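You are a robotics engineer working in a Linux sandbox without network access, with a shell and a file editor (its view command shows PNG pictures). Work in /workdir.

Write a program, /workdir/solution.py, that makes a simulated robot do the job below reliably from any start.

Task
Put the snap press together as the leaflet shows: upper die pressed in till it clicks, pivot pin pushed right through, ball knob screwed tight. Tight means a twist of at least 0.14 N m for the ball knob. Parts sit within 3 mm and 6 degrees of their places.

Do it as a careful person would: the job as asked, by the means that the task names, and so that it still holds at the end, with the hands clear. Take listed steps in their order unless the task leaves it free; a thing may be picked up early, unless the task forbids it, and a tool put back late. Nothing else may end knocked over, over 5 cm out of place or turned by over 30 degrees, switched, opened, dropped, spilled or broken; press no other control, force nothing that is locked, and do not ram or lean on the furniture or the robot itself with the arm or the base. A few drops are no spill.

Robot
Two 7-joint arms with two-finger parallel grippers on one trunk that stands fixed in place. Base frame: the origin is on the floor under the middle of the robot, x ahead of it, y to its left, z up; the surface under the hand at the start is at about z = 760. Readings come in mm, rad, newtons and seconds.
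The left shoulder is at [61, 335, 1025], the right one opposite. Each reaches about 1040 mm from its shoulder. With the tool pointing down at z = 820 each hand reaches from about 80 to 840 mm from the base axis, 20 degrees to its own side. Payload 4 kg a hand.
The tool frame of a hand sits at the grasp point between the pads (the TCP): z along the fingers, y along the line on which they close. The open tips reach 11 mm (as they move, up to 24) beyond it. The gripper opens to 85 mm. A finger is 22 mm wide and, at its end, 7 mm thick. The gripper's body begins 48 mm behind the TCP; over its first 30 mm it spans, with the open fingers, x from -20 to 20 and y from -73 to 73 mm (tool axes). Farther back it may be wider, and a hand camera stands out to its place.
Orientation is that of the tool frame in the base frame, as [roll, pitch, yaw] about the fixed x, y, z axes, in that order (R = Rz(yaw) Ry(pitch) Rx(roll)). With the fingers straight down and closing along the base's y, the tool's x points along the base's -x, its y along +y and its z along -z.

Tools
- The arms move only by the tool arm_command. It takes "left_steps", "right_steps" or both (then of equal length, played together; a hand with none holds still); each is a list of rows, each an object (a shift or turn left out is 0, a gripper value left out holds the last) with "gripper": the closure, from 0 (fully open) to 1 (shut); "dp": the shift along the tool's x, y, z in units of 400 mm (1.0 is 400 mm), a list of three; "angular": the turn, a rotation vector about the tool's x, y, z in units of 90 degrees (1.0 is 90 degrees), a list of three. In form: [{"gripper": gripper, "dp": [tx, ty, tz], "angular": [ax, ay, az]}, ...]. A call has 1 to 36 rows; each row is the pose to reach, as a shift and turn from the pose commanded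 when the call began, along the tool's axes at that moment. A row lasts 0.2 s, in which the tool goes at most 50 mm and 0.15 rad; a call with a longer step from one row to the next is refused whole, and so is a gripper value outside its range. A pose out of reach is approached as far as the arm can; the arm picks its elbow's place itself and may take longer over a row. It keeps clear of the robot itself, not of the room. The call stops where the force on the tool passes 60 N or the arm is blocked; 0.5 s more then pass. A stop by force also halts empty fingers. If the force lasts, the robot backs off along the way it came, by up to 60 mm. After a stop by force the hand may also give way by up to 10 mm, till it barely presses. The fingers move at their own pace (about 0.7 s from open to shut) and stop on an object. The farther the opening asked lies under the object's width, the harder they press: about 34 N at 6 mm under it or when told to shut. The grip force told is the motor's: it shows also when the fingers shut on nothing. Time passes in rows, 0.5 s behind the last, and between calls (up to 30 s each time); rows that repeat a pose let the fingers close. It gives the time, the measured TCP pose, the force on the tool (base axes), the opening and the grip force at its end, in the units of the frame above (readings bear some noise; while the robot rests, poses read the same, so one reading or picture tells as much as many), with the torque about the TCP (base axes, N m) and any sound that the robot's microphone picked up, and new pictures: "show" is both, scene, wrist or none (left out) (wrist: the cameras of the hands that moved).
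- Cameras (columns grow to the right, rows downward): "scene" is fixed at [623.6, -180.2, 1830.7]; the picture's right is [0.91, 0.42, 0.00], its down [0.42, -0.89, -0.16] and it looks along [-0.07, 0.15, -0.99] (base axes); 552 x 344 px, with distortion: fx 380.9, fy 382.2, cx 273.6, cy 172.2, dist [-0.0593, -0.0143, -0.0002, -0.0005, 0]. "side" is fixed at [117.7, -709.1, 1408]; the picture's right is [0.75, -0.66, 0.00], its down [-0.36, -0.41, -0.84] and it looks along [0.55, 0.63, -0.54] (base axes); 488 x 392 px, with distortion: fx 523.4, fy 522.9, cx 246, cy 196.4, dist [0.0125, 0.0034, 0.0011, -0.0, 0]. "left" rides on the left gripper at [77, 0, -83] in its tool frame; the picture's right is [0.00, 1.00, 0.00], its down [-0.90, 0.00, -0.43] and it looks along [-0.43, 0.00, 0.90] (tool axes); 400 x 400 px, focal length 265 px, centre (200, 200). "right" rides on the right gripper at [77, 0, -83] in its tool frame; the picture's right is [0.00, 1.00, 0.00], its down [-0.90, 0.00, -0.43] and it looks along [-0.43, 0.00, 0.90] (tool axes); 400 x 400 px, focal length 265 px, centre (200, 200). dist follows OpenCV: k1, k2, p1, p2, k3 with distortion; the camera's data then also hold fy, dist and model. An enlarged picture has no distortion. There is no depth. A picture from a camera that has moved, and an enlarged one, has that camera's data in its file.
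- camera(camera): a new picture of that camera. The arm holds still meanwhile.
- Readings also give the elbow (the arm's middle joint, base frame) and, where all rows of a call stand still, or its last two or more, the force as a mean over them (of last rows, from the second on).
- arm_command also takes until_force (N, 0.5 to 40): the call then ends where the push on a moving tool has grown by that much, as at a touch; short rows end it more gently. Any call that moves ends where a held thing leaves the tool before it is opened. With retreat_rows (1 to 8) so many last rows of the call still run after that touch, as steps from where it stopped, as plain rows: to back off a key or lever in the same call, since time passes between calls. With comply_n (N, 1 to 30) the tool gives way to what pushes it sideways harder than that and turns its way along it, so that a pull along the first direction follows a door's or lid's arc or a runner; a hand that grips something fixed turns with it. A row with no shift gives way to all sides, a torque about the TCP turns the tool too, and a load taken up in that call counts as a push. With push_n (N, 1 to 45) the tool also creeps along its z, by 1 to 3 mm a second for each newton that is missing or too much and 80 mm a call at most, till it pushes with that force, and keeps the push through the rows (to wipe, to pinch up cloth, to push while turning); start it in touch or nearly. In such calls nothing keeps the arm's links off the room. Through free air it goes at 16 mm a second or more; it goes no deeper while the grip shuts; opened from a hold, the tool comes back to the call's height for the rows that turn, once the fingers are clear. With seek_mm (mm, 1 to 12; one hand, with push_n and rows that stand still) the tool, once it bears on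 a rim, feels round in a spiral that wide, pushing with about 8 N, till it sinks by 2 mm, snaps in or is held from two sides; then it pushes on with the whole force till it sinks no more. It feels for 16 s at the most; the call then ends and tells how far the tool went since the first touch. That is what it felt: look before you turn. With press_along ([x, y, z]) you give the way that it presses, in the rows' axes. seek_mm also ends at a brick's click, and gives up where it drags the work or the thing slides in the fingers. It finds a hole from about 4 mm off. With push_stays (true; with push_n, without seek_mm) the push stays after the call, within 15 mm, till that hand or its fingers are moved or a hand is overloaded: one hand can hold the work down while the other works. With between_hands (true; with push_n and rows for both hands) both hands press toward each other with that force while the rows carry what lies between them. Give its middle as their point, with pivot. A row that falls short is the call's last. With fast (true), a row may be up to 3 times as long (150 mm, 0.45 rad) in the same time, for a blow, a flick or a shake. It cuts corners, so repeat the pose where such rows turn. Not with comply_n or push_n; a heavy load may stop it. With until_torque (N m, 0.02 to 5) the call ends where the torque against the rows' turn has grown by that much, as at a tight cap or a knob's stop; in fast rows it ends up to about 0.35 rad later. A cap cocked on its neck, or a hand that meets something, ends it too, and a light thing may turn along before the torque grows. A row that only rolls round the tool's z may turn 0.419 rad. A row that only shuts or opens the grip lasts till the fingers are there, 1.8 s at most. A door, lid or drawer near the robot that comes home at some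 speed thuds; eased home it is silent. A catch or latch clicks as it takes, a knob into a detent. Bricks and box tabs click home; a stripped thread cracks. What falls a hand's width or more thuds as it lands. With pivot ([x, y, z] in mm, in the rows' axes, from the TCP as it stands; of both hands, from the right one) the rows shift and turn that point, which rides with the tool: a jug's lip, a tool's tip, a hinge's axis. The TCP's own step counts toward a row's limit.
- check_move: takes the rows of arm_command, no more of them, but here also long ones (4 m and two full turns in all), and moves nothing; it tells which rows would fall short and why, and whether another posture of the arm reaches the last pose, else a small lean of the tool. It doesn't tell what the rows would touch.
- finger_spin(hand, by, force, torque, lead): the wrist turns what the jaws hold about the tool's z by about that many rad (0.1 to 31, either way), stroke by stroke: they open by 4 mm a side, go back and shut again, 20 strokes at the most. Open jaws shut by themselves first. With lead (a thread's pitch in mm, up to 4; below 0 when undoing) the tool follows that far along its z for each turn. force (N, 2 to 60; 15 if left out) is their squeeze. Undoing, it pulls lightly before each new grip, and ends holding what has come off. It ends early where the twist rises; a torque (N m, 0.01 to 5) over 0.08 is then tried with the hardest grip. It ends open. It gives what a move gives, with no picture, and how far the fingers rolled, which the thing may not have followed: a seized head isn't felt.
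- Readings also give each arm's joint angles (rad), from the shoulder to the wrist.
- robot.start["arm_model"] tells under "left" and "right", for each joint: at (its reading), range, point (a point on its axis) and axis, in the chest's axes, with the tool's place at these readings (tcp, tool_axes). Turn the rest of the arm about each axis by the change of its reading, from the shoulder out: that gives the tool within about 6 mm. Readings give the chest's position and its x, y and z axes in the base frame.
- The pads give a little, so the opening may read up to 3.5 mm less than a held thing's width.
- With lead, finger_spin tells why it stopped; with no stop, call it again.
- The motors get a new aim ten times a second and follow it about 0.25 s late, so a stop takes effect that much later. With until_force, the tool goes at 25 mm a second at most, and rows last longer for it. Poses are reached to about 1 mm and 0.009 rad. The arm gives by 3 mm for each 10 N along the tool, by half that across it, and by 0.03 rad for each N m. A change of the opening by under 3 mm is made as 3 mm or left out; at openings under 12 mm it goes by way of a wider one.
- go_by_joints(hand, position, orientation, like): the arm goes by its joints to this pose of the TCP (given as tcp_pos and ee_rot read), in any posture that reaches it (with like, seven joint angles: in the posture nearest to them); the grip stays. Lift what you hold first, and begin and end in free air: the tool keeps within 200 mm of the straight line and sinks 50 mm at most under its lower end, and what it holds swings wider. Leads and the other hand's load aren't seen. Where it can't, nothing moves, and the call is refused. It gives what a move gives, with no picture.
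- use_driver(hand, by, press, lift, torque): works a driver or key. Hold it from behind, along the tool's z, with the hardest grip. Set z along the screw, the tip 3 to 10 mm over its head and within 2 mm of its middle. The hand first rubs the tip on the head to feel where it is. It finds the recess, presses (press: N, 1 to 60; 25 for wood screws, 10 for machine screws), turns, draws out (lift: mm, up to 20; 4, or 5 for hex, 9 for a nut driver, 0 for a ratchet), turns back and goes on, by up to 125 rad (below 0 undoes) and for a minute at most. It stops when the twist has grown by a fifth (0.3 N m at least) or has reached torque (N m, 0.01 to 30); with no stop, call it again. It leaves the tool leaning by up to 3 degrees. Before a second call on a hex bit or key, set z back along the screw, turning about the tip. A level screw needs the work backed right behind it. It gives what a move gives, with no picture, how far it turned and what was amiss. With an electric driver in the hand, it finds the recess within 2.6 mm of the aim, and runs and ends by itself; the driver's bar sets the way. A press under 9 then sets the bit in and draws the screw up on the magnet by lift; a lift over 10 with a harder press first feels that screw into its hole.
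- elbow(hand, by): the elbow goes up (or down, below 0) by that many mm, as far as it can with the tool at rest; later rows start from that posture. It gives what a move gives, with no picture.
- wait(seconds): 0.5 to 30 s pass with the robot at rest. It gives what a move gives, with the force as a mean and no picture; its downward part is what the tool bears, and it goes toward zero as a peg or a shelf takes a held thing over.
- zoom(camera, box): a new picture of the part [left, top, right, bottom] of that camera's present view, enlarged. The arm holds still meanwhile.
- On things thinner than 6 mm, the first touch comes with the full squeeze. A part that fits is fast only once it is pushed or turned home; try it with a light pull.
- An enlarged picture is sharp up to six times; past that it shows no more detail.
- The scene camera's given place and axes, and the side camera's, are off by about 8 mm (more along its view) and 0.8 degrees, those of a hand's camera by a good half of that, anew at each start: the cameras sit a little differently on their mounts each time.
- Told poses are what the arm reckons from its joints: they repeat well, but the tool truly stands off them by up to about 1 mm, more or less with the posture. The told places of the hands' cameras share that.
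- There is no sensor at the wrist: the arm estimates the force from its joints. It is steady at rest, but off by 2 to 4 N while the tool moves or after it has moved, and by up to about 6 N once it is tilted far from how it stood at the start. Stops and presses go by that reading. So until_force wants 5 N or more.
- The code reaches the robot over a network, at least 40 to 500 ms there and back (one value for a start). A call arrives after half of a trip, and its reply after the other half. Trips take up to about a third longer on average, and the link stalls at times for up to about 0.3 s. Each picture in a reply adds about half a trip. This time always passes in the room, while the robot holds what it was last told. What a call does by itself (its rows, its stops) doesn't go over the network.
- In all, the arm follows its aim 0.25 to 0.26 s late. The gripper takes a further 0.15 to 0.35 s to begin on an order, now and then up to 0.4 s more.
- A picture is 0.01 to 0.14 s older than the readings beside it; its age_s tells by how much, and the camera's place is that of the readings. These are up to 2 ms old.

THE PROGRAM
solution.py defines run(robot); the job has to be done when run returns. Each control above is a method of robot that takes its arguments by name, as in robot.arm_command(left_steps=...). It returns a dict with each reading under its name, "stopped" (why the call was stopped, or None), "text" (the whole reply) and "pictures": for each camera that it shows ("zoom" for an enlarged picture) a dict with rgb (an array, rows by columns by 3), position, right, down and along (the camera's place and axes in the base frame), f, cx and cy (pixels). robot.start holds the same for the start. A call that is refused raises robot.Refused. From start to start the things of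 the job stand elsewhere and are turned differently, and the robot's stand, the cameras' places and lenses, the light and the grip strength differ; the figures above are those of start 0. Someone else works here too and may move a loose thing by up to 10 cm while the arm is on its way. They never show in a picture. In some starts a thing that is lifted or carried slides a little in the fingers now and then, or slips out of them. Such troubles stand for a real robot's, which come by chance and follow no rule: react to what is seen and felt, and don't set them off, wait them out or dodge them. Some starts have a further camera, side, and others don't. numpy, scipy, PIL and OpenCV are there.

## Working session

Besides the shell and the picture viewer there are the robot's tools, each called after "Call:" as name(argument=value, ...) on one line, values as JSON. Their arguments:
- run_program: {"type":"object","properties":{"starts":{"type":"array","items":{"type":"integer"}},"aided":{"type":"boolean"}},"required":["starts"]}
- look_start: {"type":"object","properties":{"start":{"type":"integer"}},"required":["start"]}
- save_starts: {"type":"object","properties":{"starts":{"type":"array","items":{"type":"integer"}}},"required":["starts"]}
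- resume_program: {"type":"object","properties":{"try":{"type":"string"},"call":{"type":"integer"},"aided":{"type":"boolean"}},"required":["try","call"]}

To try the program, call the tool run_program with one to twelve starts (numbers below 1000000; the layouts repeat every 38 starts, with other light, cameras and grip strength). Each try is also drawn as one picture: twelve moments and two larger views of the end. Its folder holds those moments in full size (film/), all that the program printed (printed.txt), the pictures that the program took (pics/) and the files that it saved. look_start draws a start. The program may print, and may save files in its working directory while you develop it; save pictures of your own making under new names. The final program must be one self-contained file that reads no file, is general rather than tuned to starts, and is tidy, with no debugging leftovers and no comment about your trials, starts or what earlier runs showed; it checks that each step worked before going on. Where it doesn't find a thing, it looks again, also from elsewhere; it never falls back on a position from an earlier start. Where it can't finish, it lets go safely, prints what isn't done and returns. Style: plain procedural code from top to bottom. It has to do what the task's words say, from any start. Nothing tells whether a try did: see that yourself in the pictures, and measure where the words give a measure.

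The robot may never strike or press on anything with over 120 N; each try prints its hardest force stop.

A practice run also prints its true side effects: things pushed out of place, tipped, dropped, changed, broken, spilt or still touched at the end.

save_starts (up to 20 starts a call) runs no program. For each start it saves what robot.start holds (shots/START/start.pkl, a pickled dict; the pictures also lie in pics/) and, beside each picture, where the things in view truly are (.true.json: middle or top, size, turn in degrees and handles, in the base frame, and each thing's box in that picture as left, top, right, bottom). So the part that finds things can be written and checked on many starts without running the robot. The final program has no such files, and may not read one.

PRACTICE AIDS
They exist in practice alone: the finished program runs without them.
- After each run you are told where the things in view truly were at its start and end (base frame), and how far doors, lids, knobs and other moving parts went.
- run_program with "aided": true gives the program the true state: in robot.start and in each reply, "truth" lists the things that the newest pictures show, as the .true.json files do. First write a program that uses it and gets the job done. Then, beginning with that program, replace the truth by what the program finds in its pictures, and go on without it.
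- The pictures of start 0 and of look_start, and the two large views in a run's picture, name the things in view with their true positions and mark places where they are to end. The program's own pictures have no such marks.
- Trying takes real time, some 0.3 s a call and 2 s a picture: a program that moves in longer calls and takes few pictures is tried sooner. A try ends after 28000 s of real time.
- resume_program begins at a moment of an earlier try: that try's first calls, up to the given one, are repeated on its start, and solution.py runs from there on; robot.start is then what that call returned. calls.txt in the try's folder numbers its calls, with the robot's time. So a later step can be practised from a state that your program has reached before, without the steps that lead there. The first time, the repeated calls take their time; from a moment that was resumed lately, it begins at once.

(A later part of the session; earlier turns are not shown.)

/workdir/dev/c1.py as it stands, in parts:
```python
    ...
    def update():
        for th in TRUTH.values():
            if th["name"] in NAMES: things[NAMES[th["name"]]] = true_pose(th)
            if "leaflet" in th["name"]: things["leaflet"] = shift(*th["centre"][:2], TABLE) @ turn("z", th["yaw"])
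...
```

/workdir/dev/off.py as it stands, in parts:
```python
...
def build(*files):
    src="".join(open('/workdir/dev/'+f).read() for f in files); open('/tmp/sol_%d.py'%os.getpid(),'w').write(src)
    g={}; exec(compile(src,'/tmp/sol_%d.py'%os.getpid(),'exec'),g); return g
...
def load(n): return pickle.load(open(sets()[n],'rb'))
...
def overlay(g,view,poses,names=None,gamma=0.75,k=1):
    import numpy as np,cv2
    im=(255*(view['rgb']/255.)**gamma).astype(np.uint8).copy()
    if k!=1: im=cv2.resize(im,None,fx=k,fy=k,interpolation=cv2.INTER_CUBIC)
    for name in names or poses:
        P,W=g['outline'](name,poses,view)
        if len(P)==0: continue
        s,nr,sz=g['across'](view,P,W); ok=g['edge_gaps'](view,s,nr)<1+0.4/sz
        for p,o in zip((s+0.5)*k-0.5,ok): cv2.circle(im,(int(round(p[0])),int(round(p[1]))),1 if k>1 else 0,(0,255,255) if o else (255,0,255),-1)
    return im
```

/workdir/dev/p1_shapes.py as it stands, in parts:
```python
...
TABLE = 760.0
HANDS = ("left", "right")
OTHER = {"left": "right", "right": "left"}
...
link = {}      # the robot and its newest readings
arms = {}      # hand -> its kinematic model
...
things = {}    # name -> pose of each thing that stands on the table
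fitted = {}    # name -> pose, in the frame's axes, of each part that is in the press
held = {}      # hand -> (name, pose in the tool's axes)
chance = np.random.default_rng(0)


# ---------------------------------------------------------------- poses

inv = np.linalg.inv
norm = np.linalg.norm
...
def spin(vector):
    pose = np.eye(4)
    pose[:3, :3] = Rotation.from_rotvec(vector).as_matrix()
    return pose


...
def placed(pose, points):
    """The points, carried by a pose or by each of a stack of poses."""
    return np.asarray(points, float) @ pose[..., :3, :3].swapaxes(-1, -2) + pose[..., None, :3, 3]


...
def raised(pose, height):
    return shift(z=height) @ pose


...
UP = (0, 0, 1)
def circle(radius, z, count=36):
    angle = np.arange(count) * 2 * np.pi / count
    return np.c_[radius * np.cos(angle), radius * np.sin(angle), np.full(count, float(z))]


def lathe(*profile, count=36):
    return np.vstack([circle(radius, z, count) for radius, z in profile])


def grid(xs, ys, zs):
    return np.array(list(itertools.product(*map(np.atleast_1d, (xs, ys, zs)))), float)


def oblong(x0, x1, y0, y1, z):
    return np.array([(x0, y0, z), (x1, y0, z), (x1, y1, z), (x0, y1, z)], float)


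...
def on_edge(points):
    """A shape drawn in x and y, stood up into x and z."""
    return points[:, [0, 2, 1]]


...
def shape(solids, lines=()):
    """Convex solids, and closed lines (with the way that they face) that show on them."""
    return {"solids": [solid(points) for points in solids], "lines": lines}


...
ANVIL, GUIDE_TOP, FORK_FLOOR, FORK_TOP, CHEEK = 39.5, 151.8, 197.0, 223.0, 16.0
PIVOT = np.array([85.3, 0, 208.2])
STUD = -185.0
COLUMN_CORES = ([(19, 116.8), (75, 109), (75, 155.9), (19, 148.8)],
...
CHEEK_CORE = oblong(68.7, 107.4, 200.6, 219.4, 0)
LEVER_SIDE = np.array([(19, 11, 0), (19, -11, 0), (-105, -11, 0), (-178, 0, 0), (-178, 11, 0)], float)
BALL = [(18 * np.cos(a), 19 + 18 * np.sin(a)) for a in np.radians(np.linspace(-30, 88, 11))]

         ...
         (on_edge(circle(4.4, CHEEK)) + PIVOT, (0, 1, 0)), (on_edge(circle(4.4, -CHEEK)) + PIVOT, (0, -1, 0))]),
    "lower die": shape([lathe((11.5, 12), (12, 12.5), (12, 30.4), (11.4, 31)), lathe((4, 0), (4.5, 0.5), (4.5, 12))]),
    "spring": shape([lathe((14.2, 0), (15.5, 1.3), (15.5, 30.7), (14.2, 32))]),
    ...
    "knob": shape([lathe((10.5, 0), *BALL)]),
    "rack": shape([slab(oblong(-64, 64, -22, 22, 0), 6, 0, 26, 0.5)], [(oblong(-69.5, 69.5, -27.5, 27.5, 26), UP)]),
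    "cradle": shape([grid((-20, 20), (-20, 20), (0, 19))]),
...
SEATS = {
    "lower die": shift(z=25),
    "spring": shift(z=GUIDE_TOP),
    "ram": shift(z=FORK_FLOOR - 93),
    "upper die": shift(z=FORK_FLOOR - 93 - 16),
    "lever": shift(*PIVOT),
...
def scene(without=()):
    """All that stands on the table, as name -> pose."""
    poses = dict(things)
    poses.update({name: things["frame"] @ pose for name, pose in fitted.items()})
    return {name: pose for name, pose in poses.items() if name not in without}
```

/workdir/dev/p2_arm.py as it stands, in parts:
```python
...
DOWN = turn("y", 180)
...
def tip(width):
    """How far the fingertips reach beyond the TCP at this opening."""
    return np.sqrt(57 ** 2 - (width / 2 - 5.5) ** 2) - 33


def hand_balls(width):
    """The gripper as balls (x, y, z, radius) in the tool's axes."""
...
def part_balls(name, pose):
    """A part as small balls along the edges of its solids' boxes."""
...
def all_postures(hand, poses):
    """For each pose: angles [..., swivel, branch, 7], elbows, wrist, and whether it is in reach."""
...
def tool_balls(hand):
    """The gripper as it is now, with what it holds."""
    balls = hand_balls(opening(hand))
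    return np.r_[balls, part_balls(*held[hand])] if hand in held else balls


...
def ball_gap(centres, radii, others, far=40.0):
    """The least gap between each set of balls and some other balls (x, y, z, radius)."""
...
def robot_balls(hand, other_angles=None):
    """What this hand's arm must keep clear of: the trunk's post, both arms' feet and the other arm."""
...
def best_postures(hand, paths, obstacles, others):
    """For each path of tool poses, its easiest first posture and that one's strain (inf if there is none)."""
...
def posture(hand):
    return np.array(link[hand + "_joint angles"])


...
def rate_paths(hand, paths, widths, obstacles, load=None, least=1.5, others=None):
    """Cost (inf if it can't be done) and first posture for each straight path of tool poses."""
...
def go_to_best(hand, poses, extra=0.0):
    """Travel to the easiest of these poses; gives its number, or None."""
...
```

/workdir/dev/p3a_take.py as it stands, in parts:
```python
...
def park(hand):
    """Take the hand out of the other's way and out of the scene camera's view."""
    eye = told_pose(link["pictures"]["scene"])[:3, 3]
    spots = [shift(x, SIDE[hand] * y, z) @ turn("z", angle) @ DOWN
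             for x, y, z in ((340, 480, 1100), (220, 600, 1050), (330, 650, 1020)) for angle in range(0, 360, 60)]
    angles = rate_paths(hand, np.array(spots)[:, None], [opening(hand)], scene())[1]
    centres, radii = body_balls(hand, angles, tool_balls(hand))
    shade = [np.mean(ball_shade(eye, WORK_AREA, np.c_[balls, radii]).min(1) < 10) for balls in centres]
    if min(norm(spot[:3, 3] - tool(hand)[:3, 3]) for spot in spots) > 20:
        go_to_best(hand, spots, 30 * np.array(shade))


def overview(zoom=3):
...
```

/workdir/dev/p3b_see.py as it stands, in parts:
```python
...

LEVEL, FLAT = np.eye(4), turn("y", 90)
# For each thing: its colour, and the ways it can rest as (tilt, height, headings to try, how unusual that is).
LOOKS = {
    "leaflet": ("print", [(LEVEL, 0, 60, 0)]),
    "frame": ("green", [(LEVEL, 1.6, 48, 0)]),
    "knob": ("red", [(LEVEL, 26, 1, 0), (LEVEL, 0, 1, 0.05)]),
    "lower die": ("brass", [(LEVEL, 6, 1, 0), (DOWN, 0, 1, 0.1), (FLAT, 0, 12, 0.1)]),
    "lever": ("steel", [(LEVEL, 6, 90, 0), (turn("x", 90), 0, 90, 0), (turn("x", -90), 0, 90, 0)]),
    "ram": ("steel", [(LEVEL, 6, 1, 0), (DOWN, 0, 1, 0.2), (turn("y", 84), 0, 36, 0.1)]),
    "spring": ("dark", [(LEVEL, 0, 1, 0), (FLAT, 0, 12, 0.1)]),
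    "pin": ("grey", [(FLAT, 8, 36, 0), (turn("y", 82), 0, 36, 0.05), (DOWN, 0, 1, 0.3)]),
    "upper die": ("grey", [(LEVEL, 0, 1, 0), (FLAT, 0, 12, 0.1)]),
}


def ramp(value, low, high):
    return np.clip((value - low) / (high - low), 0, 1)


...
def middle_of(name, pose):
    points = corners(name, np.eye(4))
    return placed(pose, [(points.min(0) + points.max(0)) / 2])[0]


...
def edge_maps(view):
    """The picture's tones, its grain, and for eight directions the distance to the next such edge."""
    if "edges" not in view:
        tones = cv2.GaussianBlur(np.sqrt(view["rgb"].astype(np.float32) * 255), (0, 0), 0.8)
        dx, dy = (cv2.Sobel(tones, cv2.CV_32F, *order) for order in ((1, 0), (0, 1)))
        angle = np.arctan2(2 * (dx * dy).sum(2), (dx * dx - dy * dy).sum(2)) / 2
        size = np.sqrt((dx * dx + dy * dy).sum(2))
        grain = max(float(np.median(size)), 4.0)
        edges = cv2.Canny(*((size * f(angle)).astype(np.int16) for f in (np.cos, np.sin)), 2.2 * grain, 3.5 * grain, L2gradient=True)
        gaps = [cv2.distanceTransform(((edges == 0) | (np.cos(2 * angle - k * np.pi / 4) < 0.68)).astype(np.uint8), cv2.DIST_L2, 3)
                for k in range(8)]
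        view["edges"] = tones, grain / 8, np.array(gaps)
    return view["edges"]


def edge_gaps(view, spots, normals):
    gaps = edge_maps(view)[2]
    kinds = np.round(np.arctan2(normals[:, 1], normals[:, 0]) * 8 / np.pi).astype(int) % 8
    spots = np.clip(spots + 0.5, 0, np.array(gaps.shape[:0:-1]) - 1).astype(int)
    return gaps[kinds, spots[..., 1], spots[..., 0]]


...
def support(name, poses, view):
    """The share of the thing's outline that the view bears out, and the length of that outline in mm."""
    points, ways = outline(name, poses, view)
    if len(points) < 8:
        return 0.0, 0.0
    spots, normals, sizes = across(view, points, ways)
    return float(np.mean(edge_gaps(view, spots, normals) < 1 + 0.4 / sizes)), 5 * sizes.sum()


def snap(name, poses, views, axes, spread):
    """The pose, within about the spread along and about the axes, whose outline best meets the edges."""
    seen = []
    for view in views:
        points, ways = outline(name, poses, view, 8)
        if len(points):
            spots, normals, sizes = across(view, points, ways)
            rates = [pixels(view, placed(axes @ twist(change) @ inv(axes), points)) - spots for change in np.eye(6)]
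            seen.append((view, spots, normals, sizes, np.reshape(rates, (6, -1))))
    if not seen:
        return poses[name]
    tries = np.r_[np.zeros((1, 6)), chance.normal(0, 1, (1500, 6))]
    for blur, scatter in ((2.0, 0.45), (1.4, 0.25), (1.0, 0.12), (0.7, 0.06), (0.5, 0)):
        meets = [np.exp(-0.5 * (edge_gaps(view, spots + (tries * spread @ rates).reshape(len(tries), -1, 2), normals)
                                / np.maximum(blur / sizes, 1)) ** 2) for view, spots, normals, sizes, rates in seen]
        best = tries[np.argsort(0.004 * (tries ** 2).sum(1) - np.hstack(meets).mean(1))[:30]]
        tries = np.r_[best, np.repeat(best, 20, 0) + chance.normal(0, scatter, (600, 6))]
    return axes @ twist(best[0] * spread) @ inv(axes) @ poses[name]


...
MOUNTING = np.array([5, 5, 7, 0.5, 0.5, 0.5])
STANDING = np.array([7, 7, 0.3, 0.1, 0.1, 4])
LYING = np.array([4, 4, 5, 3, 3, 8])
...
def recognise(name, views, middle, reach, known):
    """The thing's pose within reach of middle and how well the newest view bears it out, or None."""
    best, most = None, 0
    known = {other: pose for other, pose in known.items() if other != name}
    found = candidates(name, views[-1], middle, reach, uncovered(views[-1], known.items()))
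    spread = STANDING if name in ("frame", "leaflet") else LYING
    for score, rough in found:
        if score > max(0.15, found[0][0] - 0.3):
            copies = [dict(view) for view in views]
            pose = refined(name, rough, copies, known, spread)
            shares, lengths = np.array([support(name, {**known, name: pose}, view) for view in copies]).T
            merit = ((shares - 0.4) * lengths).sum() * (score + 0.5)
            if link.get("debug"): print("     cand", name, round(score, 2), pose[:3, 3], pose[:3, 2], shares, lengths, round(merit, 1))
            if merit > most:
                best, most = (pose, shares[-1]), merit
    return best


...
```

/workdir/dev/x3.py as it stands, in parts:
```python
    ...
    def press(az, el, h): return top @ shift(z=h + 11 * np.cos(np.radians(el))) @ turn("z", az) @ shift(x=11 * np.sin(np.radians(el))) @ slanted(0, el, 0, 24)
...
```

```bash
cd /workdir && ls runs && for r in 013 014 015 016; do echo == $r; cat runs/${r}_start0/printed.txt | cut -c1-220 | grep -v "truth" | head -24; done; echo; cat runs/021_start0/printed.txt | cut -c1-330 | grep -v "truth pivot\|truth snap" | head -30; ls runs/021_start0
```

```text
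002_start0
004_start0
005_start0
006_start0
007_start0
008_start0
009_start0
010_start0
011_start0
012_start0
013_start0
014_start0
015_start0
016_start0
017_start0
018_start0
019_start0
020_start0
021_start0
022_start39
022_start42
023_start39
023_start42
024_start38
024_start40
024_start41
024_start42
024_start43
024_start44
024_start45
024_start46
024_start47
024_start48
== 013
['arm_model', 'chest axes', 'chest position', 'left_ee_rot', 'left_elbow', 'left_finger_force', 'left_ft_force', 'left_joint angles', 'left_opening', 'left_tcp_pos', 'left_wrist_torque', 'pictures', "right joints allow a
[[ -0.87  -0.    -0.49   8.69]
 [  0.     1.    -0.    -0.61]
 [  0.49  -0.    -0.87 294.5 ]
 [  0.     0.     0.     1.  ]]
[-0.8  1.2 -2.8]
   [13] arm_command ['the right tool went since the first touch: [2.5, 0.3, -0.6]']
   seek -> [  7.12  -2.43 259.2 ] [-2.7  0.7  4. ]
== 014
[[ -0.87  -0.    -0.49   8.69]
 [  0.     1.    -0.    -0.61]
 [  0.49  -0.    -0.87 294.5 ]
 [  0.     0.     0.     1.  ]]
0 0 [-1.6  1.  -3.8]
   probe left [ 0.68  0.13 -4.4 ] F [-0.3  0.3 -1.4] touch
0.6 0 [-1.1 -0.5 -3.5]
   probe left [-0.02  0.21 -4.5 ] F [-0.4  0.4 -1.8] touch
-0.6 0 [-0.6 -1.2 -2.7]
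   probe left [ 0.02  0.05 -4.5 ] F [-2.1 -0.4  2.5] 
0 -0.6 [-1.5  0.8 -2.1]
   probe left [ 0.25 -0.04 -4.5 ] F [-1.8 -1.4 -1.5] touch
0.6 -0.6 [-1.3 -0.4 -2.9]
   probe left [ 0.54 -0.3  -4.5 ] F [-0.7 -1.3  2.4] 
-0.6 -0.6 [-0.8 -0.9 -3.4]
   probe left [-0.35 -0.04 -0.4 ] F [ 0.3  1.  -3.6] 
   probe left [ 0.23  0.32 -5.5 ] F [-2.2  1.7 -0.7] touch
[-2.   1.6 -0.5]
   probe left [ 0.12  0.16 -5.4 ] F [-3.9  1.1  6.6] 
[-3.7  1.1  6.1]
   probe left [ 0.2  0.1 -5.4] F [-5.3  0.8 12.8] 
[-5.2  0.8 12.9]
   plan right 12 of 12 best 4 0.6128864850891816 t 0.0
[ 0.2  1.1 -0.7]
== 015
[  0.45   0.79 219.8 ] [-9.3 -1.7 35.4]
   plan left 24 of 24 best 10 0.0388460953579182 t 0.0
   travel True t 8.1
   grip upper die 8.0 33.8 [-0.5  0.9 -0.1]
   lifted 8.0 [-0.5  0.9  0.2] [-1.1  1.8 -1.9]
0
0
True [ 0.39 -0.14 -0.28]
21.6 [ 0.4 -0.7 -1.7] [-1.9  1.9 -1.5]
[480.21   0.43 900.5 ]
   plan right 7 of 36 best 20 1.1852790193875526 t 0.0
True
   plan left 19 of 96 best 41 0.49385496060228795 t 0.0
True
[[   0.07   -0.99    0.07  650.26]
 [  -0.7    -0.1    -0.7  -181.76]
 [   0.71    0.     -0.71  984.75]
 [   0.      0.      0.      1.  ]]
[-1.8  1.4 -3. ]
   probe left [-0.38  0.67  1.2 ] F [-0.8  3.5 -4.1] touch
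[ 0.1  2.7 -3.5] [-0.6  0.2  0.7]
[ 0.18 -0.71 89.4 ] [-1.  2. -5.] [-0.4  0.3  0.5]
[ 0.31 -0.54 91.08] [-2.   3.1 -9.4] [-0.3  0.   3.1]
[ 0.3  -0.52 91.03] [ -0.9   3.5 -14.3] [-0.3 -0.1  3.3]
== 016
[-4.74 12.06 94.7 ] [-1.8  3.  -5.6]
   push left 14 [(array([  6.93,  -3.9 , 221.2 ]), array([-3.5, -0.2, 13.8])), (array([-4.83, 13.12, 93.3 ]), array([-0.6,  2.6, -2.6]))]
   push right 8 [(array([  6.95,  -4.04, 221.2 ]), array([-3.5,  0. , 14.1])), (array([-4.82, 13.48, 93.5 ]), array([ 1.1,  4.1, -8. ]))]
   push left 20 [(array([  7.01,  -3.96, 221.1 ]), array([-5.1,  1.7, 19.9])), (array([-4.74, 13.42, 93.5 ]), array([ 1.4,  3.8, -8.3]))]
   push right 14 [(array([  6.87,  -3.98, 221.2 ]), array([-5.3,  1.7, 20.1])), (array([-4.59, 13.8 , 93.7 ]), array([  3. ,   5.1, -15.6]))]
   push left 28 [(array([  6.73,  -4.  , 221.1 ]), array([-6.6,  3. , 28.5])), (array([-4.17, 13.87, 93.8 ]), array([  3. ,   5.2, -15.7]))]
   [15] arm_command ['heard: snap']
   push right 22 [(array([  6.7 ,  -4.22, 221.1 ]), array([-6.6,  3.1, 28.8])), (array([-3.74, 13.44, 95.  ]), array([  4.8,   6.2, -21.1]))]
   [18] stopped: arm_command stopped in row 8 (left hand): the arm was blocked; the commanded pose is now the measured one
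   [18] arm_command ['stops so far: 1']
   push left 38 [(array([  6.54,  -4.6 , 221.4 ]), array([-1. , -1.3,  0.8])), (array([-4.53, 13.02, 95.  ]), array([-2.8,  1.7, -2.4]))]
   [19] arm_command ['stops so far: 1']
   push right 32 [(array([  4.94,  -4.43, 224.8 ]), array([-1.3, -2.2,  4.3])), (array([-5.48, 16.67, 99.2 ]), array([  1.9,   8.1, -24.9]))]
   [22] stopped: arm_command stopped in row 8 (left hand): the arm was blocked; the commanded pose is now the measured one
   [22] arm_command ['stops so far: 2']
   push left 45 [(array([  4.48,  -1.14, 220.9 ]), array([-1.1,  0. ,  1.5])), (array([-5.88, 17.82, 96.3 ]), array([-2.6,  4.1, -4.6]))]
   [23] stopped: arm_command stopped in row 8 (right hand): the arm was blocked (hand on something outside); the commanded pose is now the measured one
   [23] arm_command ['heard: pop', 'stops so far: 3']
   push right 42 [(array([  1.69,  -1.59, 225.1 ]), array([0. , 1.3, 1.5])), (array([-14.61,  26.22,  97.8 ]), array([  0.2,  -3.1, -15.5]))]
   [26] arm_command ['stops so far: 3']
   [27] wait ['stops so far: 3']
[  1.2  -2.6 -14.6] [-0.4  1.2  1. ]
   [28] arm_command ['stops so far: 3']
   [29] arm_command ['stops so far: 3']

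   plan right 12 of 12 best 5 3.2596060617630123 t 0.0
True
   truth ball knob [710.0, -271.0, 1005.0] -114.0 0 [986.0, 1023.0]
   [21] finger_spin ['fingers rolled: 12.601', 'strokes: 5']
None [-100.47    2.15  259.4 ] [-0.03, -0.2, 0.05] [-0.4 -0.4 -0.8] 51.6
['time_s: 794.9', 'fingers rolled: 12.601', 'strokes: 5'] ['stopped', 'text', 'time_s', 'chest position', 'chest axes', 'fingers rolled', 'strokes', 'truth', 'pictures']
   truth press lever [652.0, -192.0, 974.0] 125.0 0 [956.0, 991.0]
   truth ball knob [709.0, -272.0, 1002.0] -116.0 0 [984.0, 1021.0]
   [24] finger_spin ['fingers rolled: 12.601', 'strokes: 5']
None [-100.06    4.94  258.1 ] [0.27, 0.09, 0.11] [-0.2 -1.4 -1.9] 52.0
['time_s: 857.2', 'fingers rolled: 12.601', 'strokes: 5'] ['stopped', 'text', 'time_s', 'chest position', 'chest axes', 'fingers rolled', 'strokes', 'truth', 'pictures']
   truth press lever [651.0, -193.0, 974.0] 124.0 0 [956.0, 991.0]
   truth ball knob [706.0, -274.0, 1000.0] -119.0 0 [981.0, 1018.0]
   [27] stopped: finger_spin the twist at the wrist rose to the torque asked for
   [27] finger_spin ['fingers rolled: 11.99', 'strokes: 6']
the twist at the wrist rose to the torque asked for [-101.57    6.27  258.4 ] [0.19, 0.07, 0.08] [ 0.1 -1.4 -0.8] 52.4
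['time_s: 928.1', 'fingers rolled: 11.99', 'strokes: 6', 'stopped: the twist at the wrist rose to the torque asked for'] ['stopped', 'text', 'time_s', 'chest position', 'chest axes', 'fingers rolled', 'strokes', 'truth', 'pictures']
   truth press lever [650.0, -194.0, 974.0] 124.0 0 [956.0, 991.0]
   truth ball knob [705.0, -276.0, 997.0] -111.0 0 [979.0, 1016.0]
   [30] stopped: finger_spin the twist at the wrist rose to the torque asked for
   [30] finger_spin ['fingers rolled: 0.035', 'strokes: 2']
the twist at the wrist rose to the torque asked for [-101.88    6.01  258.7 ] [0.18, -0.04, 0.13] [ 0.6 -0.6 -1.1] 51.6
['time_s: 940.7', 'fingers rolled: 0.035', 'strokes: 2', 'stopped: the twist at the wrist rose to the torque asked for'] ['stopped', 'text', 'time_s', 'chest position', 'chest axes', 'fingers rolled', 'strokes', 'truth', 'pictures']
   truth press lever [650.0, -194.0, 974.0] 124.0 0 [956.0, 991.0]
   truth ball knob [705.0, -276.0, 997.0] -113.0 0 [979.0, 1016.0]
   [33] arm_command ['right hand out of reach, approached as far as the arm can: row 2 (row 2: joint 4, 6 at its end (1 is at the shoulder); short by 7.0 mm and 0.0 rad)']
   [34] arm_command ['right hand out of reach, approached as far as the arm can: row 1 (row 1: joint 4, 6 at its end (1 is at the shoulder); short by 8.0 mm and 0.0 rad)']
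   [35] arm_command ['right hand out of reach, approached as far as the arm can: row 1 (row 1: joint 4, 6 at its end (1 is at the shoulder); short by 7.0 mm and 0.0 rad)']
   [36] arm_command ['right hand out of reach, approached as far as the arm can: row 1 (row 1: joint 4, 6 at its end (1 is at the shoulder); short by 14.0 mm and 0.017 rad)']
   [37] arm_command ['right hand out of reach, approached as far as the arm can: row 1 (row 1: joint 4, 6 at its end (1 is at the shoulder); short by 13.0 mm and 0.017 rad)']
calls.txt
film
film.png
pics
pics.pkl
printed.txt
solution.py
```

```bash
cd /workdir && python3 - <<'E'
import re
p='dev/p1_shapes.py'; s=open(p).read()
a=s.index('    "lower die": shape('); b=s.index('    "rack": shape(')
s=s[:a]+'''    "lower die": shape([lathe((11.5, 14.3), (11.9, 14.7), (11.9, 30.6), (11.5, 31)), lathe((4, 0), (4.7, 0.8), (4.7, 14.3))],
                       [(circle(11.5, 31), UP)]),
    "spring": shape([lathe((14.3, 0), (15.6, 1.3), (15.6, 30.7), (14.3, 32))]),
    "ram": shape([lathe((15, 80), (16.5, 81.5), (16.5, 90.2), (13.7, 93)), grid((-7.9, 7.9), (-7.9, 7.9), (0, 80))],
                 [(circle(14.6, 93), UP)] + [(grid(7.9 * x, 7.9 * y, (0, 80)), (0.4 * x, 0.4 * y, 0)) for x in (-1, 1) for y in (-1, 1)]),
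    "upper die": shape([lathe((10.3, 0), (11, 0.7), (11, 14.8), (10.5, 15.3)), lathe((4, 15.3), (4, 23), (2.8, 24.5))],
                       [(circle(10.6, 15.3), UP)]),
    "lever": shape(
        [on_edge(np.r_[LEVER_SIDE + (0, 0, 5.8), LEVER_SIDE - (0, 0, 5.8)]),
         lathe((7.2, 0.5), (8.6, 2), (8.6, 10), (7.6, 11)) + (STUD, 0, 0),
         lathe((3.85, 11), (3.85, 22), (3.1, 23)) + (STUD, 0, 0)],
        [(oblong(-178, 18, -5.6, 5.6, 11), UP),
         (on_edge(circle(4.2, 5.8)), (0, 1, 0)), (on_edge(circle(4.2, -5.8)), (0, -1, 0))]),
    "pin": shape([lathe((8.3, 0), (8.95, 0.7), (8.95, 10.9), (7.85, 12)), lathe((2.7, -38), (3.85, -35.3), (3.85, 0))]),
    "knob": shape([lathe((10.5, 0), *BALL)]),
'''+s[b:]
s=s.replace('STUD = -185.0','STUD = -184.8').replace('(19, -11, 0), (-105, -11, 0)','(19, -10.5, 0), (-105, -10.5, 0)')
s=s.replace('BALL = [(18 * np.cos(a), 19 + 18 * np.sin(a))','BALL = [(17.8 * np.cos(a), 19 + 17.8 * np.sin(a))')
s=s.replace('"upper die": shift(z=FORK_FLOOR - 93 - 16)','"upper die": shift(z=FORK_FLOOR - 93 - 15.3)')
s=s.replace('''chance = np.random.default_rng(0)
''','''chance = np.random.default_rng(0)


class Setback(Exception):
    """A step went amiss and has to be taken up again."""
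''')
open(p,'w').write(s)

p='dev/p3b_see.py'; s=open(p).read()
s=s.replace('''        edges = cv2.Canny(*((size * f(angle)).astype(np.int16) for f in (np.cos, np.sin)), 2.2 * grain, 3.5 * grain, L2gradient=True)
        gaps = [cv2.distanceTransform(((edges == 0) | (np.cos(2 * angle - k * np.pi / 4) < 0.68)).astype(np.uint8), cv2.DIST_L2, 3)
                for k in range(8)]
''','''        edges = cv2.Canny(*((size * f(angle)).astype(np.int16) for f in (np.cos, np.sin)), 2.2 * grain, 3.5 * grain, L2gradient=True) > 0
        gaps = [[cv2.distanceTransform(1 - (kept & (np.cos(2 * angle - k * np.pi / 4) > 0.68)).astype(np.uint8), cv2.DIST_L2, 3)
                 for k in range(8)] for kept in (edges, edges & (size > 7 * grain))]
''')
s=s.replace('''    """The picture's tones, its grain, and for eight directions the distance to the next such edge."""''','''    """The picture's tones, its grain, and for eight directions the distance to the next edge and the next strong one."""''')
s=s.replace('''np.array(gaps.shape[:0:-1]) - 1).astype(int)
    return gaps[kinds, spots[..., 1], spots[..., 0]]''','''np.array(gaps.shape[:1:-1]) - 1).astype(int)
    return gaps[:, kinds, spots[..., 1], spots[..., 0]]''')
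s=s.replace('edge_gaps(view, spots, normals) < 1 + 0.4 / sizes','edge_gaps(view, spots, normals)[0] < 1 + 0.4 / sizes')
s=s.replace('''/ np.maximum(blur / sizes, 1)) ** 2) for view''','''/ np.maximum(blur / sizes, 1)) ** 2).mean(0) for view''')
s=s.replace('''            if link.get("debug"): print("     cand", name, round(score, 2), pose[:3, 3], pose[:3, 2], shares, lengths, round(merit, 1))
''','')
a=s.index('LEVEL, FLAT ='); b=s.index('def ramp(')
s=s[:a]+'''LEVEL, FLAT = np.eye(4), turn("y", 90)
# For each thing: its colour, and the ways it can rest as (tilt, height, headings to try, how unusual that is).
LOOKS = {
    "leaflet": ("print", [(LEVEL, 0, 60, 0)]),
    "frame": ("green", [(LEVEL, 1.6, 48, 0)]),
    "knob": ("red", [(LEVEL, 26, 1, 0), (LEVEL, 0, 1, 0.05)]),
    "lower die": ("brass", [(LEVEL, 10.5, 1, 0), (LEVEL, 0, 1, 0.02), (DOWN, 0, 1, 0.1), (FLAT, 0, 12, 0.1)]),
    "lever": ("steel", [(LEVEL, 6, 90, 0), (turn("x", 90), 0, 90, 0), (turn("x", -90), 0, 90, 0)]),
    "ram": ("steel", [(turn("z", angle), 6, 1, 0) for angle in (0, 22.5, 45, 67.5)] + [(DOWN, 0, 1, 0.2), (turn("y", 84), 0, 36, 0.1)]),
    "spring": ("dark", [(LEVEL, 0, 1, 0), (FLAT, 0, 12, 0.1)]),
    "pin": ("grey", [(FLAT, 8.7, 36, 0), (turn("y", 82), 0, 36, 0.05), (DOWN, 0, 1, 0.3)]),
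    "upper die": ("grey", [(LEVEL, 0, 1, 0), (FLAT, 0, 12, 0.1)]),
}


'''+s[b:]
s=s.replace('''    spread = STANDING if name in ("frame", "leaflet") else LYING
    for score, rough in found:
        if score > max(0.15, found[0][0] - 0.3):
''','''    for score, rough in found:
        if score > max(0.15, found[0][0] - 0.3):
            spread = STANDING if rough[2, 2] > 0.999 and name != "lever" else LYING
''')
s=s.replace("STANDING = np.array([7, 7, 0.3, 0.1, 0.1, 4])","STANDING = np.array([6, 6, 0.5, 0.1, 0.1, 6])")
open(p,'w').write(s)
p='dev/off.py'; s=open(p).read()
s=s.replace("ok=g['edge_gaps'](view,s,nr)<1+0.4/sz","ok=g['edge_gaps'](view,s,nr)[0]<1+0.4/sz")
open(p,'w').write(s)
E
cat > dev/p4_plan.py <<'E'


# ---------------------------------------------------------------- grips and plans

SPARE = 12.0               # how much wider than a part the jaws are opened
BACK = shift(z=-55)        # from a grip to where the hand comes from and goes to
HANDOVER = 6.0             # cost of passing a part to the other hand


def slanted(slope, low, width):
    """The tool pose that has the z axis between its pads, with their lowest corner at low."""
    rise = 11 * np.cos(np.radians(slope)) + 6.5 * np.sin(np.radians(slope))
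    return shift(z=low + rise) @ turn("y", 90 + slope) @ turn("z", 180) @ shift(z=6.5 - tip(width))


def grips(width, zone, slopes, low, base=LEVEL, sides=(0,), cost=0.0):
    """Ways to hold a part where it has this width. Two hands can hold different zones at once."""
    return [{"pose": base @ turn("z", side) @ slanted(slope, low, width) @ turn("z", flip), "width": width, "zone": zone,
             "cost": cost + 0.2 * rank} for rank, slope in enumerate(slopes) for side in sides for flip in (0, 180)]


GRIPS = {
    "lower die": grips(23.8, "body", (28, 20, 36, 10, 0, 55, 90), 16.5) + grips(9.4, "shank", (0,), -10, cost=1),
    "spring": grips(31.2, "top", (90, 70, 50, 30), 13) + grips(31.2, "top", (0,), 5, cost=1),
    "ram": grips(33, "head", (75, 90, 60, 45), 80.5, sides=range(0, 90, 15)) + grips(33, "head", (0,), 80.5, sides=range(0, 90, 15), cost=1)
    + grips(15.8, "shank", (0, 30), 32, cost=1),
    "upper die": grips(22, "body", (8, 15, 0), -9) + grips(8, "stem", (90, 80), 17),
    "lever": [grip for x, cost in ((-95, 0), (-55, 1)) for grip in
              grips(11.6, x, (90, 70, 50), -4, shift(x=x), (0, 180), cost)
              + [grip for roll in (90, -90) for grip in grips(21.5, x, (90, 70), -3.5, shift(x=x) @ turn("x", roll), (0, 180), 1)]],
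    "pin": grips(17.9, "head", (0, 30, 60, 90), 1.5) + grips(7.7, "shaft", (0,), -40, cost=1),
    "knob": [grip for slope in (90, 75, 60, 45, 30) for grip in grips(35.6, slope, (slope,), 8.5, cost=(90 - slope) / 90)],
}
TURNS = {name: np.array([turn("z", angle) for angle in range(0, 360, {"lever": 360, "ram": 90}.get(name, 15))]) for name in SEATS}

# For each part, in the frame's axes: the way it goes in, and how far before its seat it is held to be
# measured, meets the rim, and ends.
WAYS = {"lower die": ((0, 0, -1), 20, 14.5, 0), "spring": ((0, 0, -1), 10, 4, 0), "ram": ((0, 0, -1), 86, 48, 0),
        "upper die": ((0, 0, 1), 15, 9.5, 1.5), "lever": ((0, 0, -1), 31, 25.5, 0), "pin": ((0, 1, 0), 44, 38, 0),
        "knob": ((0, 0, -1), 18, 12, 7)}


def before_seat(name, distance):
    """The part's pose so far before its seat."""
    seat = fitted["lever"] @ inv(SEATS["lever"]) @ SEATS[name] if name == "knob" and "lever" in fitted else SEATS[name]
    return things["frame"] @ shift(*-np.multiply(WAYS[name][0], distance)) @ seat


def pick_path(name, grip):
    return [things[name] @ grip @ BACK, things[name] @ grip @ shift(z=-25), things[name] @ grip, raised(things[name] @ grip, 40)]


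def seat_path(name, grip):
    _, wait, rim, end = WAYS[name]
    poses = [before_seat(name, distance) @ grip for distance in (wait, rim, (rim + end) / 2, end)]
    return [poses[0] @ BACK, poses[0] @ shift(z=-25), *poses, poses[-1] @ BACK]


def rate_grips(hand, name, chosen, path_of):
    """For each grip: its cost from its easiest side, the tool's pose in the part's axes there, and the posture."""
    others = robot_balls(hand, arms[OTHER[hand]]["parked"])
    rated = {}
    for width in {grip["width"] for grip in chosen}:
        numbers = [k for k, grip in enumerate(chosen) if grip["width"] == width]
        poses = np.array([TURNS[name] @ chosen[k]["pose"] for k in numbers])
        cost, angles = rate_paths(hand, np.stack(path_of(name, poses.reshape(-1, 4, 4)), 1), [width, width + SPARE],
                                  scene([name]), least=0.5, others=others)
        for k, sides, costs, postures in zip(numbers, poses, cost.reshape(len(numbers), -1), angles.reshape(len(numbers), -1, 7)):
            rated[k] = costs.min() + chosen[k]["cost"], sides[costs.argmin()], postures[costs.argmin()]
    return [rated[k] for k in range(len(chosen))]


def onward_costs(name):
    """For each hand and grip, what it costs to get the part from there into the press."""
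    costs = {hand: np.array([rated[0] for rated in rate_grips(hand, name, GRIPS[name], seat_path)]) for hand in HANDS}
    passing = np.array([[HANDOVER if a["zone"] != b["zone"] else np.inf for b in GRIPS[name]] for a in GRIPS[name]])
    passing += [[grip["cost"]] for grip in GRIPS[name]]
    for hand in HANDS * 2:
        costs[hand] = np.minimum(costs[hand], (passing + costs[OTHER[hand]]).min(1))
    return costs


def plan_pick(name, onward):
    """The ways to pick the part up, best first, as (cost, hand, grip, tool pose in the part's axes, posture)."""
    plans = [(cost + rest, hand, grip, pose, angles) for hand in HANDS
             for grip, rest, (cost, pose, angles) in zip(GRIPS[name], onward[hand], rate_grips(hand, name, GRIPS[name], pick_path))]
    return sorted((plan for plan in plans if np.isfinite(plan[0])), key=lambda plan: plan[0])


def plan_takes(name, giving, width, onward):
    """Grips, as (cost, grip, pose), in which the other hand can take the part from this one."""
    def swept(pose, wide):
        return np.vstack([np.c_[placed(pose @ shift(z=-back), balls[:, :3]), balls[:, 3]]
                          for balls, back in ((hand_balls(wide), 0), (hand_balls(wide + SPARE), 0), (hand_balls(wide + SPARE), 20))])

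    giver, takes = swept(giving, width), []
    for grip, cost in zip(GRIPS[name], onward):
        if np.isfinite(cost):
            poses, taker = TURNS[name] @ grip["pose"], swept(LEVEL, grip["width"])
            gaps = ball_gap(placed(poses, taker[:, :3]), taker[:, 3], giver, 8)
            takes += [(cost + (8 - gap) / 4, grip, pose) for gap, pose in zip(gaps, poses) if gap > 0.8]
    return sorted(takes, key=lambda take: take[0])


def plan_meeting(hand, onward):
    """Where the hands can meet: the giver's pose and posture, and the taker's grip, pose in the part's axes and posture."""
    name, carried, width = held[hand]
    other, giving = OTHER[hand], inv(carried)
    takes = plan_takes(name, giving, width, onward[other])[:40]
    if not takes:
        return None
    count = 1500
    spots = chance.dirichlet(np.full(len(link["places"]), 0.4), count) @ link["places"]
    parts = np.array([shift(*spot[:2], TABLE + chance.uniform(110, 260)) @ spin(vector) @ shift(*-middle_of(name, LEVEL))
                      for spot, vector in zip(spots, Rotation.random(count, random_state=1).as_rotvec())])
    picks = (chance.random(count) ** 2 * len(takes)).astype(int)
    gives, grabs = parts @ giving, parts @ np.array([takes[k][2] for k in picks])
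    good = np.flatnonzero(all_postures(hand, gives)[3] & all_postures(other, grabs)[3] & (gives[:, 2, 2] < 0.3) & (grabs[:, 2, 2] < 0.3))
    give_cost, give_angles = rate_paths(hand, np.stack([gives, gives @ BACK], 1)[good], [width], scene(), part_balls(name, carried),
                                        25, robot_balls(hand, arms[other]["parked"]))
    grab_paths = np.stack([grabs @ BACK, grabs], 1)[good]
    cost = give_cost + rate_paths(other, grab_paths, [40], scene(), None, 25, robot_balls(other, arms[hand]["parked"]))[0]
    cost += [takes[k][0] for k in picks[good]] + (parts[good, 2, 3] - TABLE) / 150
    for k in np.argsort(cost)[:20]:
        angles, strain = best_postures(other, grab_paths[k:k + 1], scene(), robot_balls(other, give_angles[k]))
        if np.isfinite(cost[k] + strain[0]):
            return gives[good[k]], give_angles[k], *takes[picks[good[k]]][1:], angles[0]
    return None


def plan_strokes():
    """The hand, the tool's poses in the knob's axes along a stroke that screws it on, and the first posture."""
    plans = []
    for hand, grip in itertools.product(HANDS, GRIPS["knob"]):
        arcs = np.array([TURNS["knob"] @ turn("z", -angle) @ grip["pose"] for angle in (0, 30, 60, 90)]).swapaxes(0, 1)
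        paths = before_seat("knob", 3) @ np.concatenate([arcs[:, :1] @ BACK, arcs, arcs[:, -1:] @ BACK], 1)
        cost, angles = rate_paths(hand, paths, [grip["width"] + SPARE], scene(["knob"]), others=robot_balls(hand, arms[OTHER[hand]]["parked"]))
        plans.append((cost.min() + grip["cost"], hand, arcs[cost.argmin(), 0], angles[cost.argmin()]))
    return min(plans, key=lambda plan: plan[0])
E
python3 - <<'E'
p='/workdir/dev/p2_arm.py'; s=open(p).read()
s=s.replace('part_balls(*held[hand])','part_balls(*held[hand][:2])')
open(p,'w').write(s)
p='/workdir/dev/p1_shapes.py'; s=open(p).read()
s=s.replace("(name, pose in the tool's axes)","(name, pose in the tool's axes, width between the pads)")
open(p,'w').write(s)
p='/workdir/dev/p3a_take.py'; s=open(p).read()
s=s.replace('''        go_to_best(hand, spots, 30 * np.array(shade))
''','''        go_to_best(hand, spots, 30 * np.array(shade))
    arms[hand].setdefault("parked", posture(hand))
''')
open(p,'w').write(s)
E
cat > dev/feas.py <<'E'
import sys,json,glob,pickle,time,numpy as np
sys.path.insert(0,'/workdir/dev'); import off
g=off.build('p1_shapes.py','p2_arm.py','p3a_take.py','p3b_see.py','p4_plan.py','x0.py'); G=type('G',(),g)
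shift,turn=g['shift'],g['turn']
V=off.load(40)
def setup(n):
    T={}
    for f in glob.glob(f'/workdir/shots/{n}/**/*.true.json',recursive=True):
        d=json.load(open(f))
        for t in (d if isinstance(d,list) else d.get('things',[])): T[t['name']]=t
    s=pickle.load(open(f'/workdir/shots/{n}/start.pkl','rb'))
    g['link'].update(V['link'])
    for h in ('left','right'):
        g['arms'][h]=g['load_arm'](V['arm_model'][h],np.array(V['chest'])); g['arms'][h]['parked']=g['posture'](h)
    th=g['things']; th.clear(); g['fitted'].clear(); g['held'].clear()
    for k,t in T.items():
        if k in g['NAMES']: th[g['NAMES'][k]]=g['true_pose'](t)
        if 'leaflet' in k: th['leaflet']=shift(*t['centre'][:2],760)@turn('z',t['yaw'])
        if k=='press lever' and t['tilt']>60: th['lever']=shift(*t['centre'][:2],0)@turn('z',t['yaw'])@g['laid']('lever',turn('x',90))
    if 'ram' not in th: return False
    y=T['square ram']['yaw']
    th['rack']=shift(*(th['ram'][:2,3]+th['knob'][:2,3])/2,760)@turn('z',y)
    if 'leaflet' not in th: th['leaflet']=shift(*th['ram'][:2,3],760)@turn('z',y)@shift(80,230,0)
    th['cradle']=shift(*th['pin'][:2,3],760)@turn('z',g['heading'](th['pin']@g['FLAT']))@shift(x=21)
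    g['link']['places']=np.array([th[k][:3,3] for k in list(g['SEATS'])+['frame']])
    return True
def desc(name,grip): 
    p=grip['pose']; return '%s/%d%s'%(grip['zone'],round(np.degrees(np.arcsin(-p[2,2]))),'f' if p[2,0]<-0.01 else '')
if __name__=='__main__':
  for n in map(int,sys.argv[1:]):
    if not setup(n): continue
    out=[]; t0=time.time()
    for name in g['SEATS']:
        on=g['onward_costs'](name); plans=g['plan_pick'](name,on)
        if not plans: out.append('%s:NONE(seat %s)'%(name[:3],[round(float(on[h].min()),1) for h in on]))
        else:
            c,h,grip,pose,q=plans[0]; d='%s:%s %s %.1f'%(name[:3],h[0],desc(name,grip),c)
            P=g['things'].pop(name)
            for _ in range(3):
                direct=g['rate_grips'](h,name,[dict(grip,pose=pose)],g['seat_path'])[0][0]
                if np.isfinite(direct): break
                g['held'][h]=(name,np.linalg.inv(pose),grip['width']); m=g['plan_meeting'](h,on); g['held'].clear()
                if m is None: d+=' >FAIL'; break
                h=g['OTHER'][h]; grip,pose=m[2],m[3]; d+=' >%s %s'%(h[0],desc(name,grip))
            out.append(d)
        g['things'].pop(name,None); g['fitted'][name]=g['SEATS'][name]
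    c,h,p,q=g['plan_strokes'](); out.append('scr:%s %d %.1f'%(h[0],round(np.degrees(np.arcsin(-p[2,2]))),c))
    print(n,' | '.join(out),'%.0fs'%(time.time()-t0),flush=True)
E
cd /workdir && (OMP_NUM_THREADS=1 python3 dev/feas.py 0 1 2 3 4 5 6 7 8 9 > /tmp/f1.txt 2>&1 & OMP_NUM_THREADS=1 python3 dev/feas.py 10 12 13 14 15 16 17 18 19 > /tmp/f2.txt 2>&1; wait); cat /tmp/f1.txt /tmp/f2.txt
```

```text
0 low:r body/28 1.0 | spr:r top/90 0.3 | ram:r head/60f 1.3 | upp:l stem/90 6.9 >r body/0 | lev:r -95/70 0.7 | pin:r head/0 3.0 | kno:r 75/75 0.5 | scr:r 75 0.5 3s
1 low:l body/55 17.2 >r shank/0f >l body/28 | spr:l top/90 0.1 | ram:l head/75 0.5 | upp:r stem/90 6.7 >l body/0 | lev:l -95/70 0.5 | pin:l head/30f 2.3 | kno:l 90/90 0.2 | scr:l 90 0.3 5s
2 low:l body/55 17.1 >r shank/0f >l body/36 | spr:r top/70 0.5 | ram:l head/75 0.5 | upp:l stem/90 6.6 >r body/0 | lev:NONE(seat [0.3, 0.6]) | pin:l head/0 2.9 | kno:l 60/60 0.8 | scr:r 75 0.5 4s
3 low:l body/90 19.8 >r shank/0 >l body/28f | spr:l top/90 0.2 | ram:l head/75 0.5 | upp:l stem/90 6.6 >r body/0 | lev:r -95/70f 0.5 | pin:l head/30 2.3 | kno:l 75/75 0.5 | scr:l 75 0.5 4s
4 low:r body/55f 17.9 >l shank/0 >r body/28 | spr:l top/70 0.5 | ram:l head/60 1.3 | upp:l stem/90 7.0 >r body/8 | lev:l -55/0 8.8 >r -95/90 | pin:l head/30 2.3 | kno:l 75/75 0.5 | scr:l 75 0.5 4s
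5 low:r body/55f 17.1 >l shank/0f >r body/28 | spr:l top/70 0.5 | ram:l head/60 1.3 | upp:l stem/90 6.6 >r body/8 | lev:r -55/0 3.5 | pin:l head/30f 2.3 | kno:r 60/60 0.8 | scr:r 60 1.0 3s
6 low:l body/55 17.1 >r shank/0f >l body/28 | spr:r top/90 0.1 | ram:l head/60 1.3 | upp:r stem/90 6.5 >l body/8 | lev:r -95/90 0.6 | pin:l head/30 2.3 | kno:r 75/75 0.5 | scr:r 75 0.5 4s
7 low:r body/55f 17.2 >l shank/0 >r body/28f | spr:r top/90 0.1 | ram:l head/75 0.9 | upp:l stem/90 6.7 >r body/0 | lev:l -95/70 0.5 | pin:l head/30f 2.3 | kno:l 75/75 0.5 | scr:l 75 0.5 5s
8 low:l body/55 17.8 >r shank/0 >l body/28 | spr:r top/70 0.5 | ram:l head/75 0.5 | upp:l stem/90 6.6 >r body/0 | lev:r -95/70 0.6 | pin:l head/30 2.3 | kno:l 75/75f 0.5 | scr:l 60 0.8 4s
9 low:l body/55 17.6 >r shank/0 >l body/28 | spr:l top/70 0.5 | ram:l head/60 1.3 | upp:l stem/90 6.5 >r body/0 | lev:r -95/50 0.9 | pin:l head/30f 2.3 | kno:l 60/60 0.8 | scr:r 45 1.5 3s
10 low:l body/90 17.9 >r shank/0 >l body/28 | spr:l top/70 0.5 | ram:l head/60 1.3 | upp:l stem/90 6.6 >r body/8 | lev:l -95/50 0.9 | pin:l head/30f 15.7 >r shaft/0f >l head/0 | kno:l 60/60 0.8 | scr:r 75 0.5 4s
12 low:r body/55 17.1 >l shank/0 >r body/28 | spr:l top/70 0.5 | ram:r head/75 0.6 | upp:r stem/90 6.9 >l body/0 | lev:r -95/70 0.5 | pin:r head/30 2.5 | kno:l 75/75 0.5 | scr:r 75 0.5 4s
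13 low:r body/55 18.7 >l shank/0f >r body/28 | spr:l top/70 0.5 | ram:l head/60 1.3 | upp:r stem/80f 6.9 >l body/8 | lev:l -55/0 8.8 >r -95/90 >l -55/0 | pin:r head/30 2.5 | kno:l 75/75 0.5 | scr:r 60 0.8 4s
14 low:l body/55 17.1 >r shank/0 >l body/28 | spr:r top/90 0.2 | ram:l head/75 0.9 | upp:l stem/90 6.6 >r body/0 | lev:r -95/50f 2.3 | pin:r head/0 2.8 | kno:r 75/75f 0.5 | scr:r 90 0.3 5s
15 low:l body/55 17.4 >r shank/0f >l body/28 | spr:r top/70 0.5 | ram:l head/75 0.5 | upp:r stem/90 6.6 >l body/8 | lev:r -95/90 7.3 >l -55/0 | pin:r head/30f 2.3 | kno:l 75/75 0.5 | scr:l 90 0.5 6s
16 low:l body/55 17.1 >r shank/0 >l body/28 | spr:l top/70 0.5 | ram:l head/60 1.3 | upp:l stem/90 6.5 >r body/0 | lev:r -95/70f 0.5 | pin:r head/0 2.8 | kno:l 60/60 0.8 | scr:r 75 0.5 4s
17 low:l body/28 1.0 | spr:r top/90 0.3 | ram:l head/60 1.3 | upp:l stem/90 6.8 >r body/8 | lev:r -95/70 0.5 | pin:r head/30 2.4 | kno:l 60/60 0.8 | scr:r 90 0.3 4s
18 low:r body/55f 17.1 >l shank/0 >r body/28f | spr:l top/90 0.2 | ram:l head/75 0.5 | upp:r stem/90 6.6 >l body/0 | lev:l -55/0 8.7 >r -95/70 | pin:l head/30f 2.3 | kno:r 75/75 0.5 | scr:l 90 0.4 6s
19 low:r body/28 1.0 | spr:r top/90 0.1 | ram:l head/75 0.5 | upp:r stem/90 7.1 >l body/0 | lev:l -95/70 0.5 | pin:l head/0 2.8 | kno:l 90/90 0.1 | scr:l 90 0.3 5s
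```

```bash
cd /workdir && cat > /tmp/t.py <<'E'
import sys; sys.path.insert(0,'/workdir/dev')
from feas import *
setup(3); th=g['things']; np.set_printoptions(precision=1,suppress=True,linewidth=200)
print(th['lower die'][:3,3], th['rack'][:3,3], th['knob'][:3,3], th['ram'][:3,3])
R=th['rack']; D=R@shift(z=10.5)
for name,obs in (('rack',{k:th[k] for k in ('rack',)}),('ram',{k:th[k] for k in ('ram',)}),('knob',{k:th[k] for k in ('knob',)})):
  for slope in (28,40,55):
    for spare in (6,12):
        b=g['hand_balls'](23.8+spare)
        P=np.array([[D@turn('z',a)@g['slanted'](slope,16.5,23.8)@shift(z=-k) for k in (0,12,25)] for a in range(0,181,15)])
        print(name,slope,spare,g['room_gap'](g['placed'](P,b[:,:3]),b[:,3],obs).min(1))
F=th['frame']
for slope in (28,36,40,45,50,55):
  for flip in (0,180):
    b=np.r_[g['hand_balls'](23.8),g['hand_balls'](35.8)]
    P=np.array([[F@shift(z=25+u)@turn('z',a)@g['slanted'](slope,16.5,23.8)@turn('z',flip) for u in (0,17)] for a in range(0,181,15)])
    print('seat',slope,flip,g['room_gap'](g['placed'](P,b[:,:3]),b[:,3],{'frame':F}).min(1))
E
python3 /tmp/t.py
```

```text
[751. 199. 771.] [751. 199. 760.] [754. 154. 786.] [748. 244. 766.]Traceback (most recent call last):
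  File "/tmp/t.py", line 10, in <module>
    P=np.array([[D@turn('z',a)@g['slanted'](slope,16.5,23.8)@shift(z=-k) for k in (0,12,25)] for a in range(0,181,15)])
                               ~~~~~~~~~~~~^^^^^^^^^^^^^^^^^
TypeError: slanted() missing 1 required positional argument: 'd'
```

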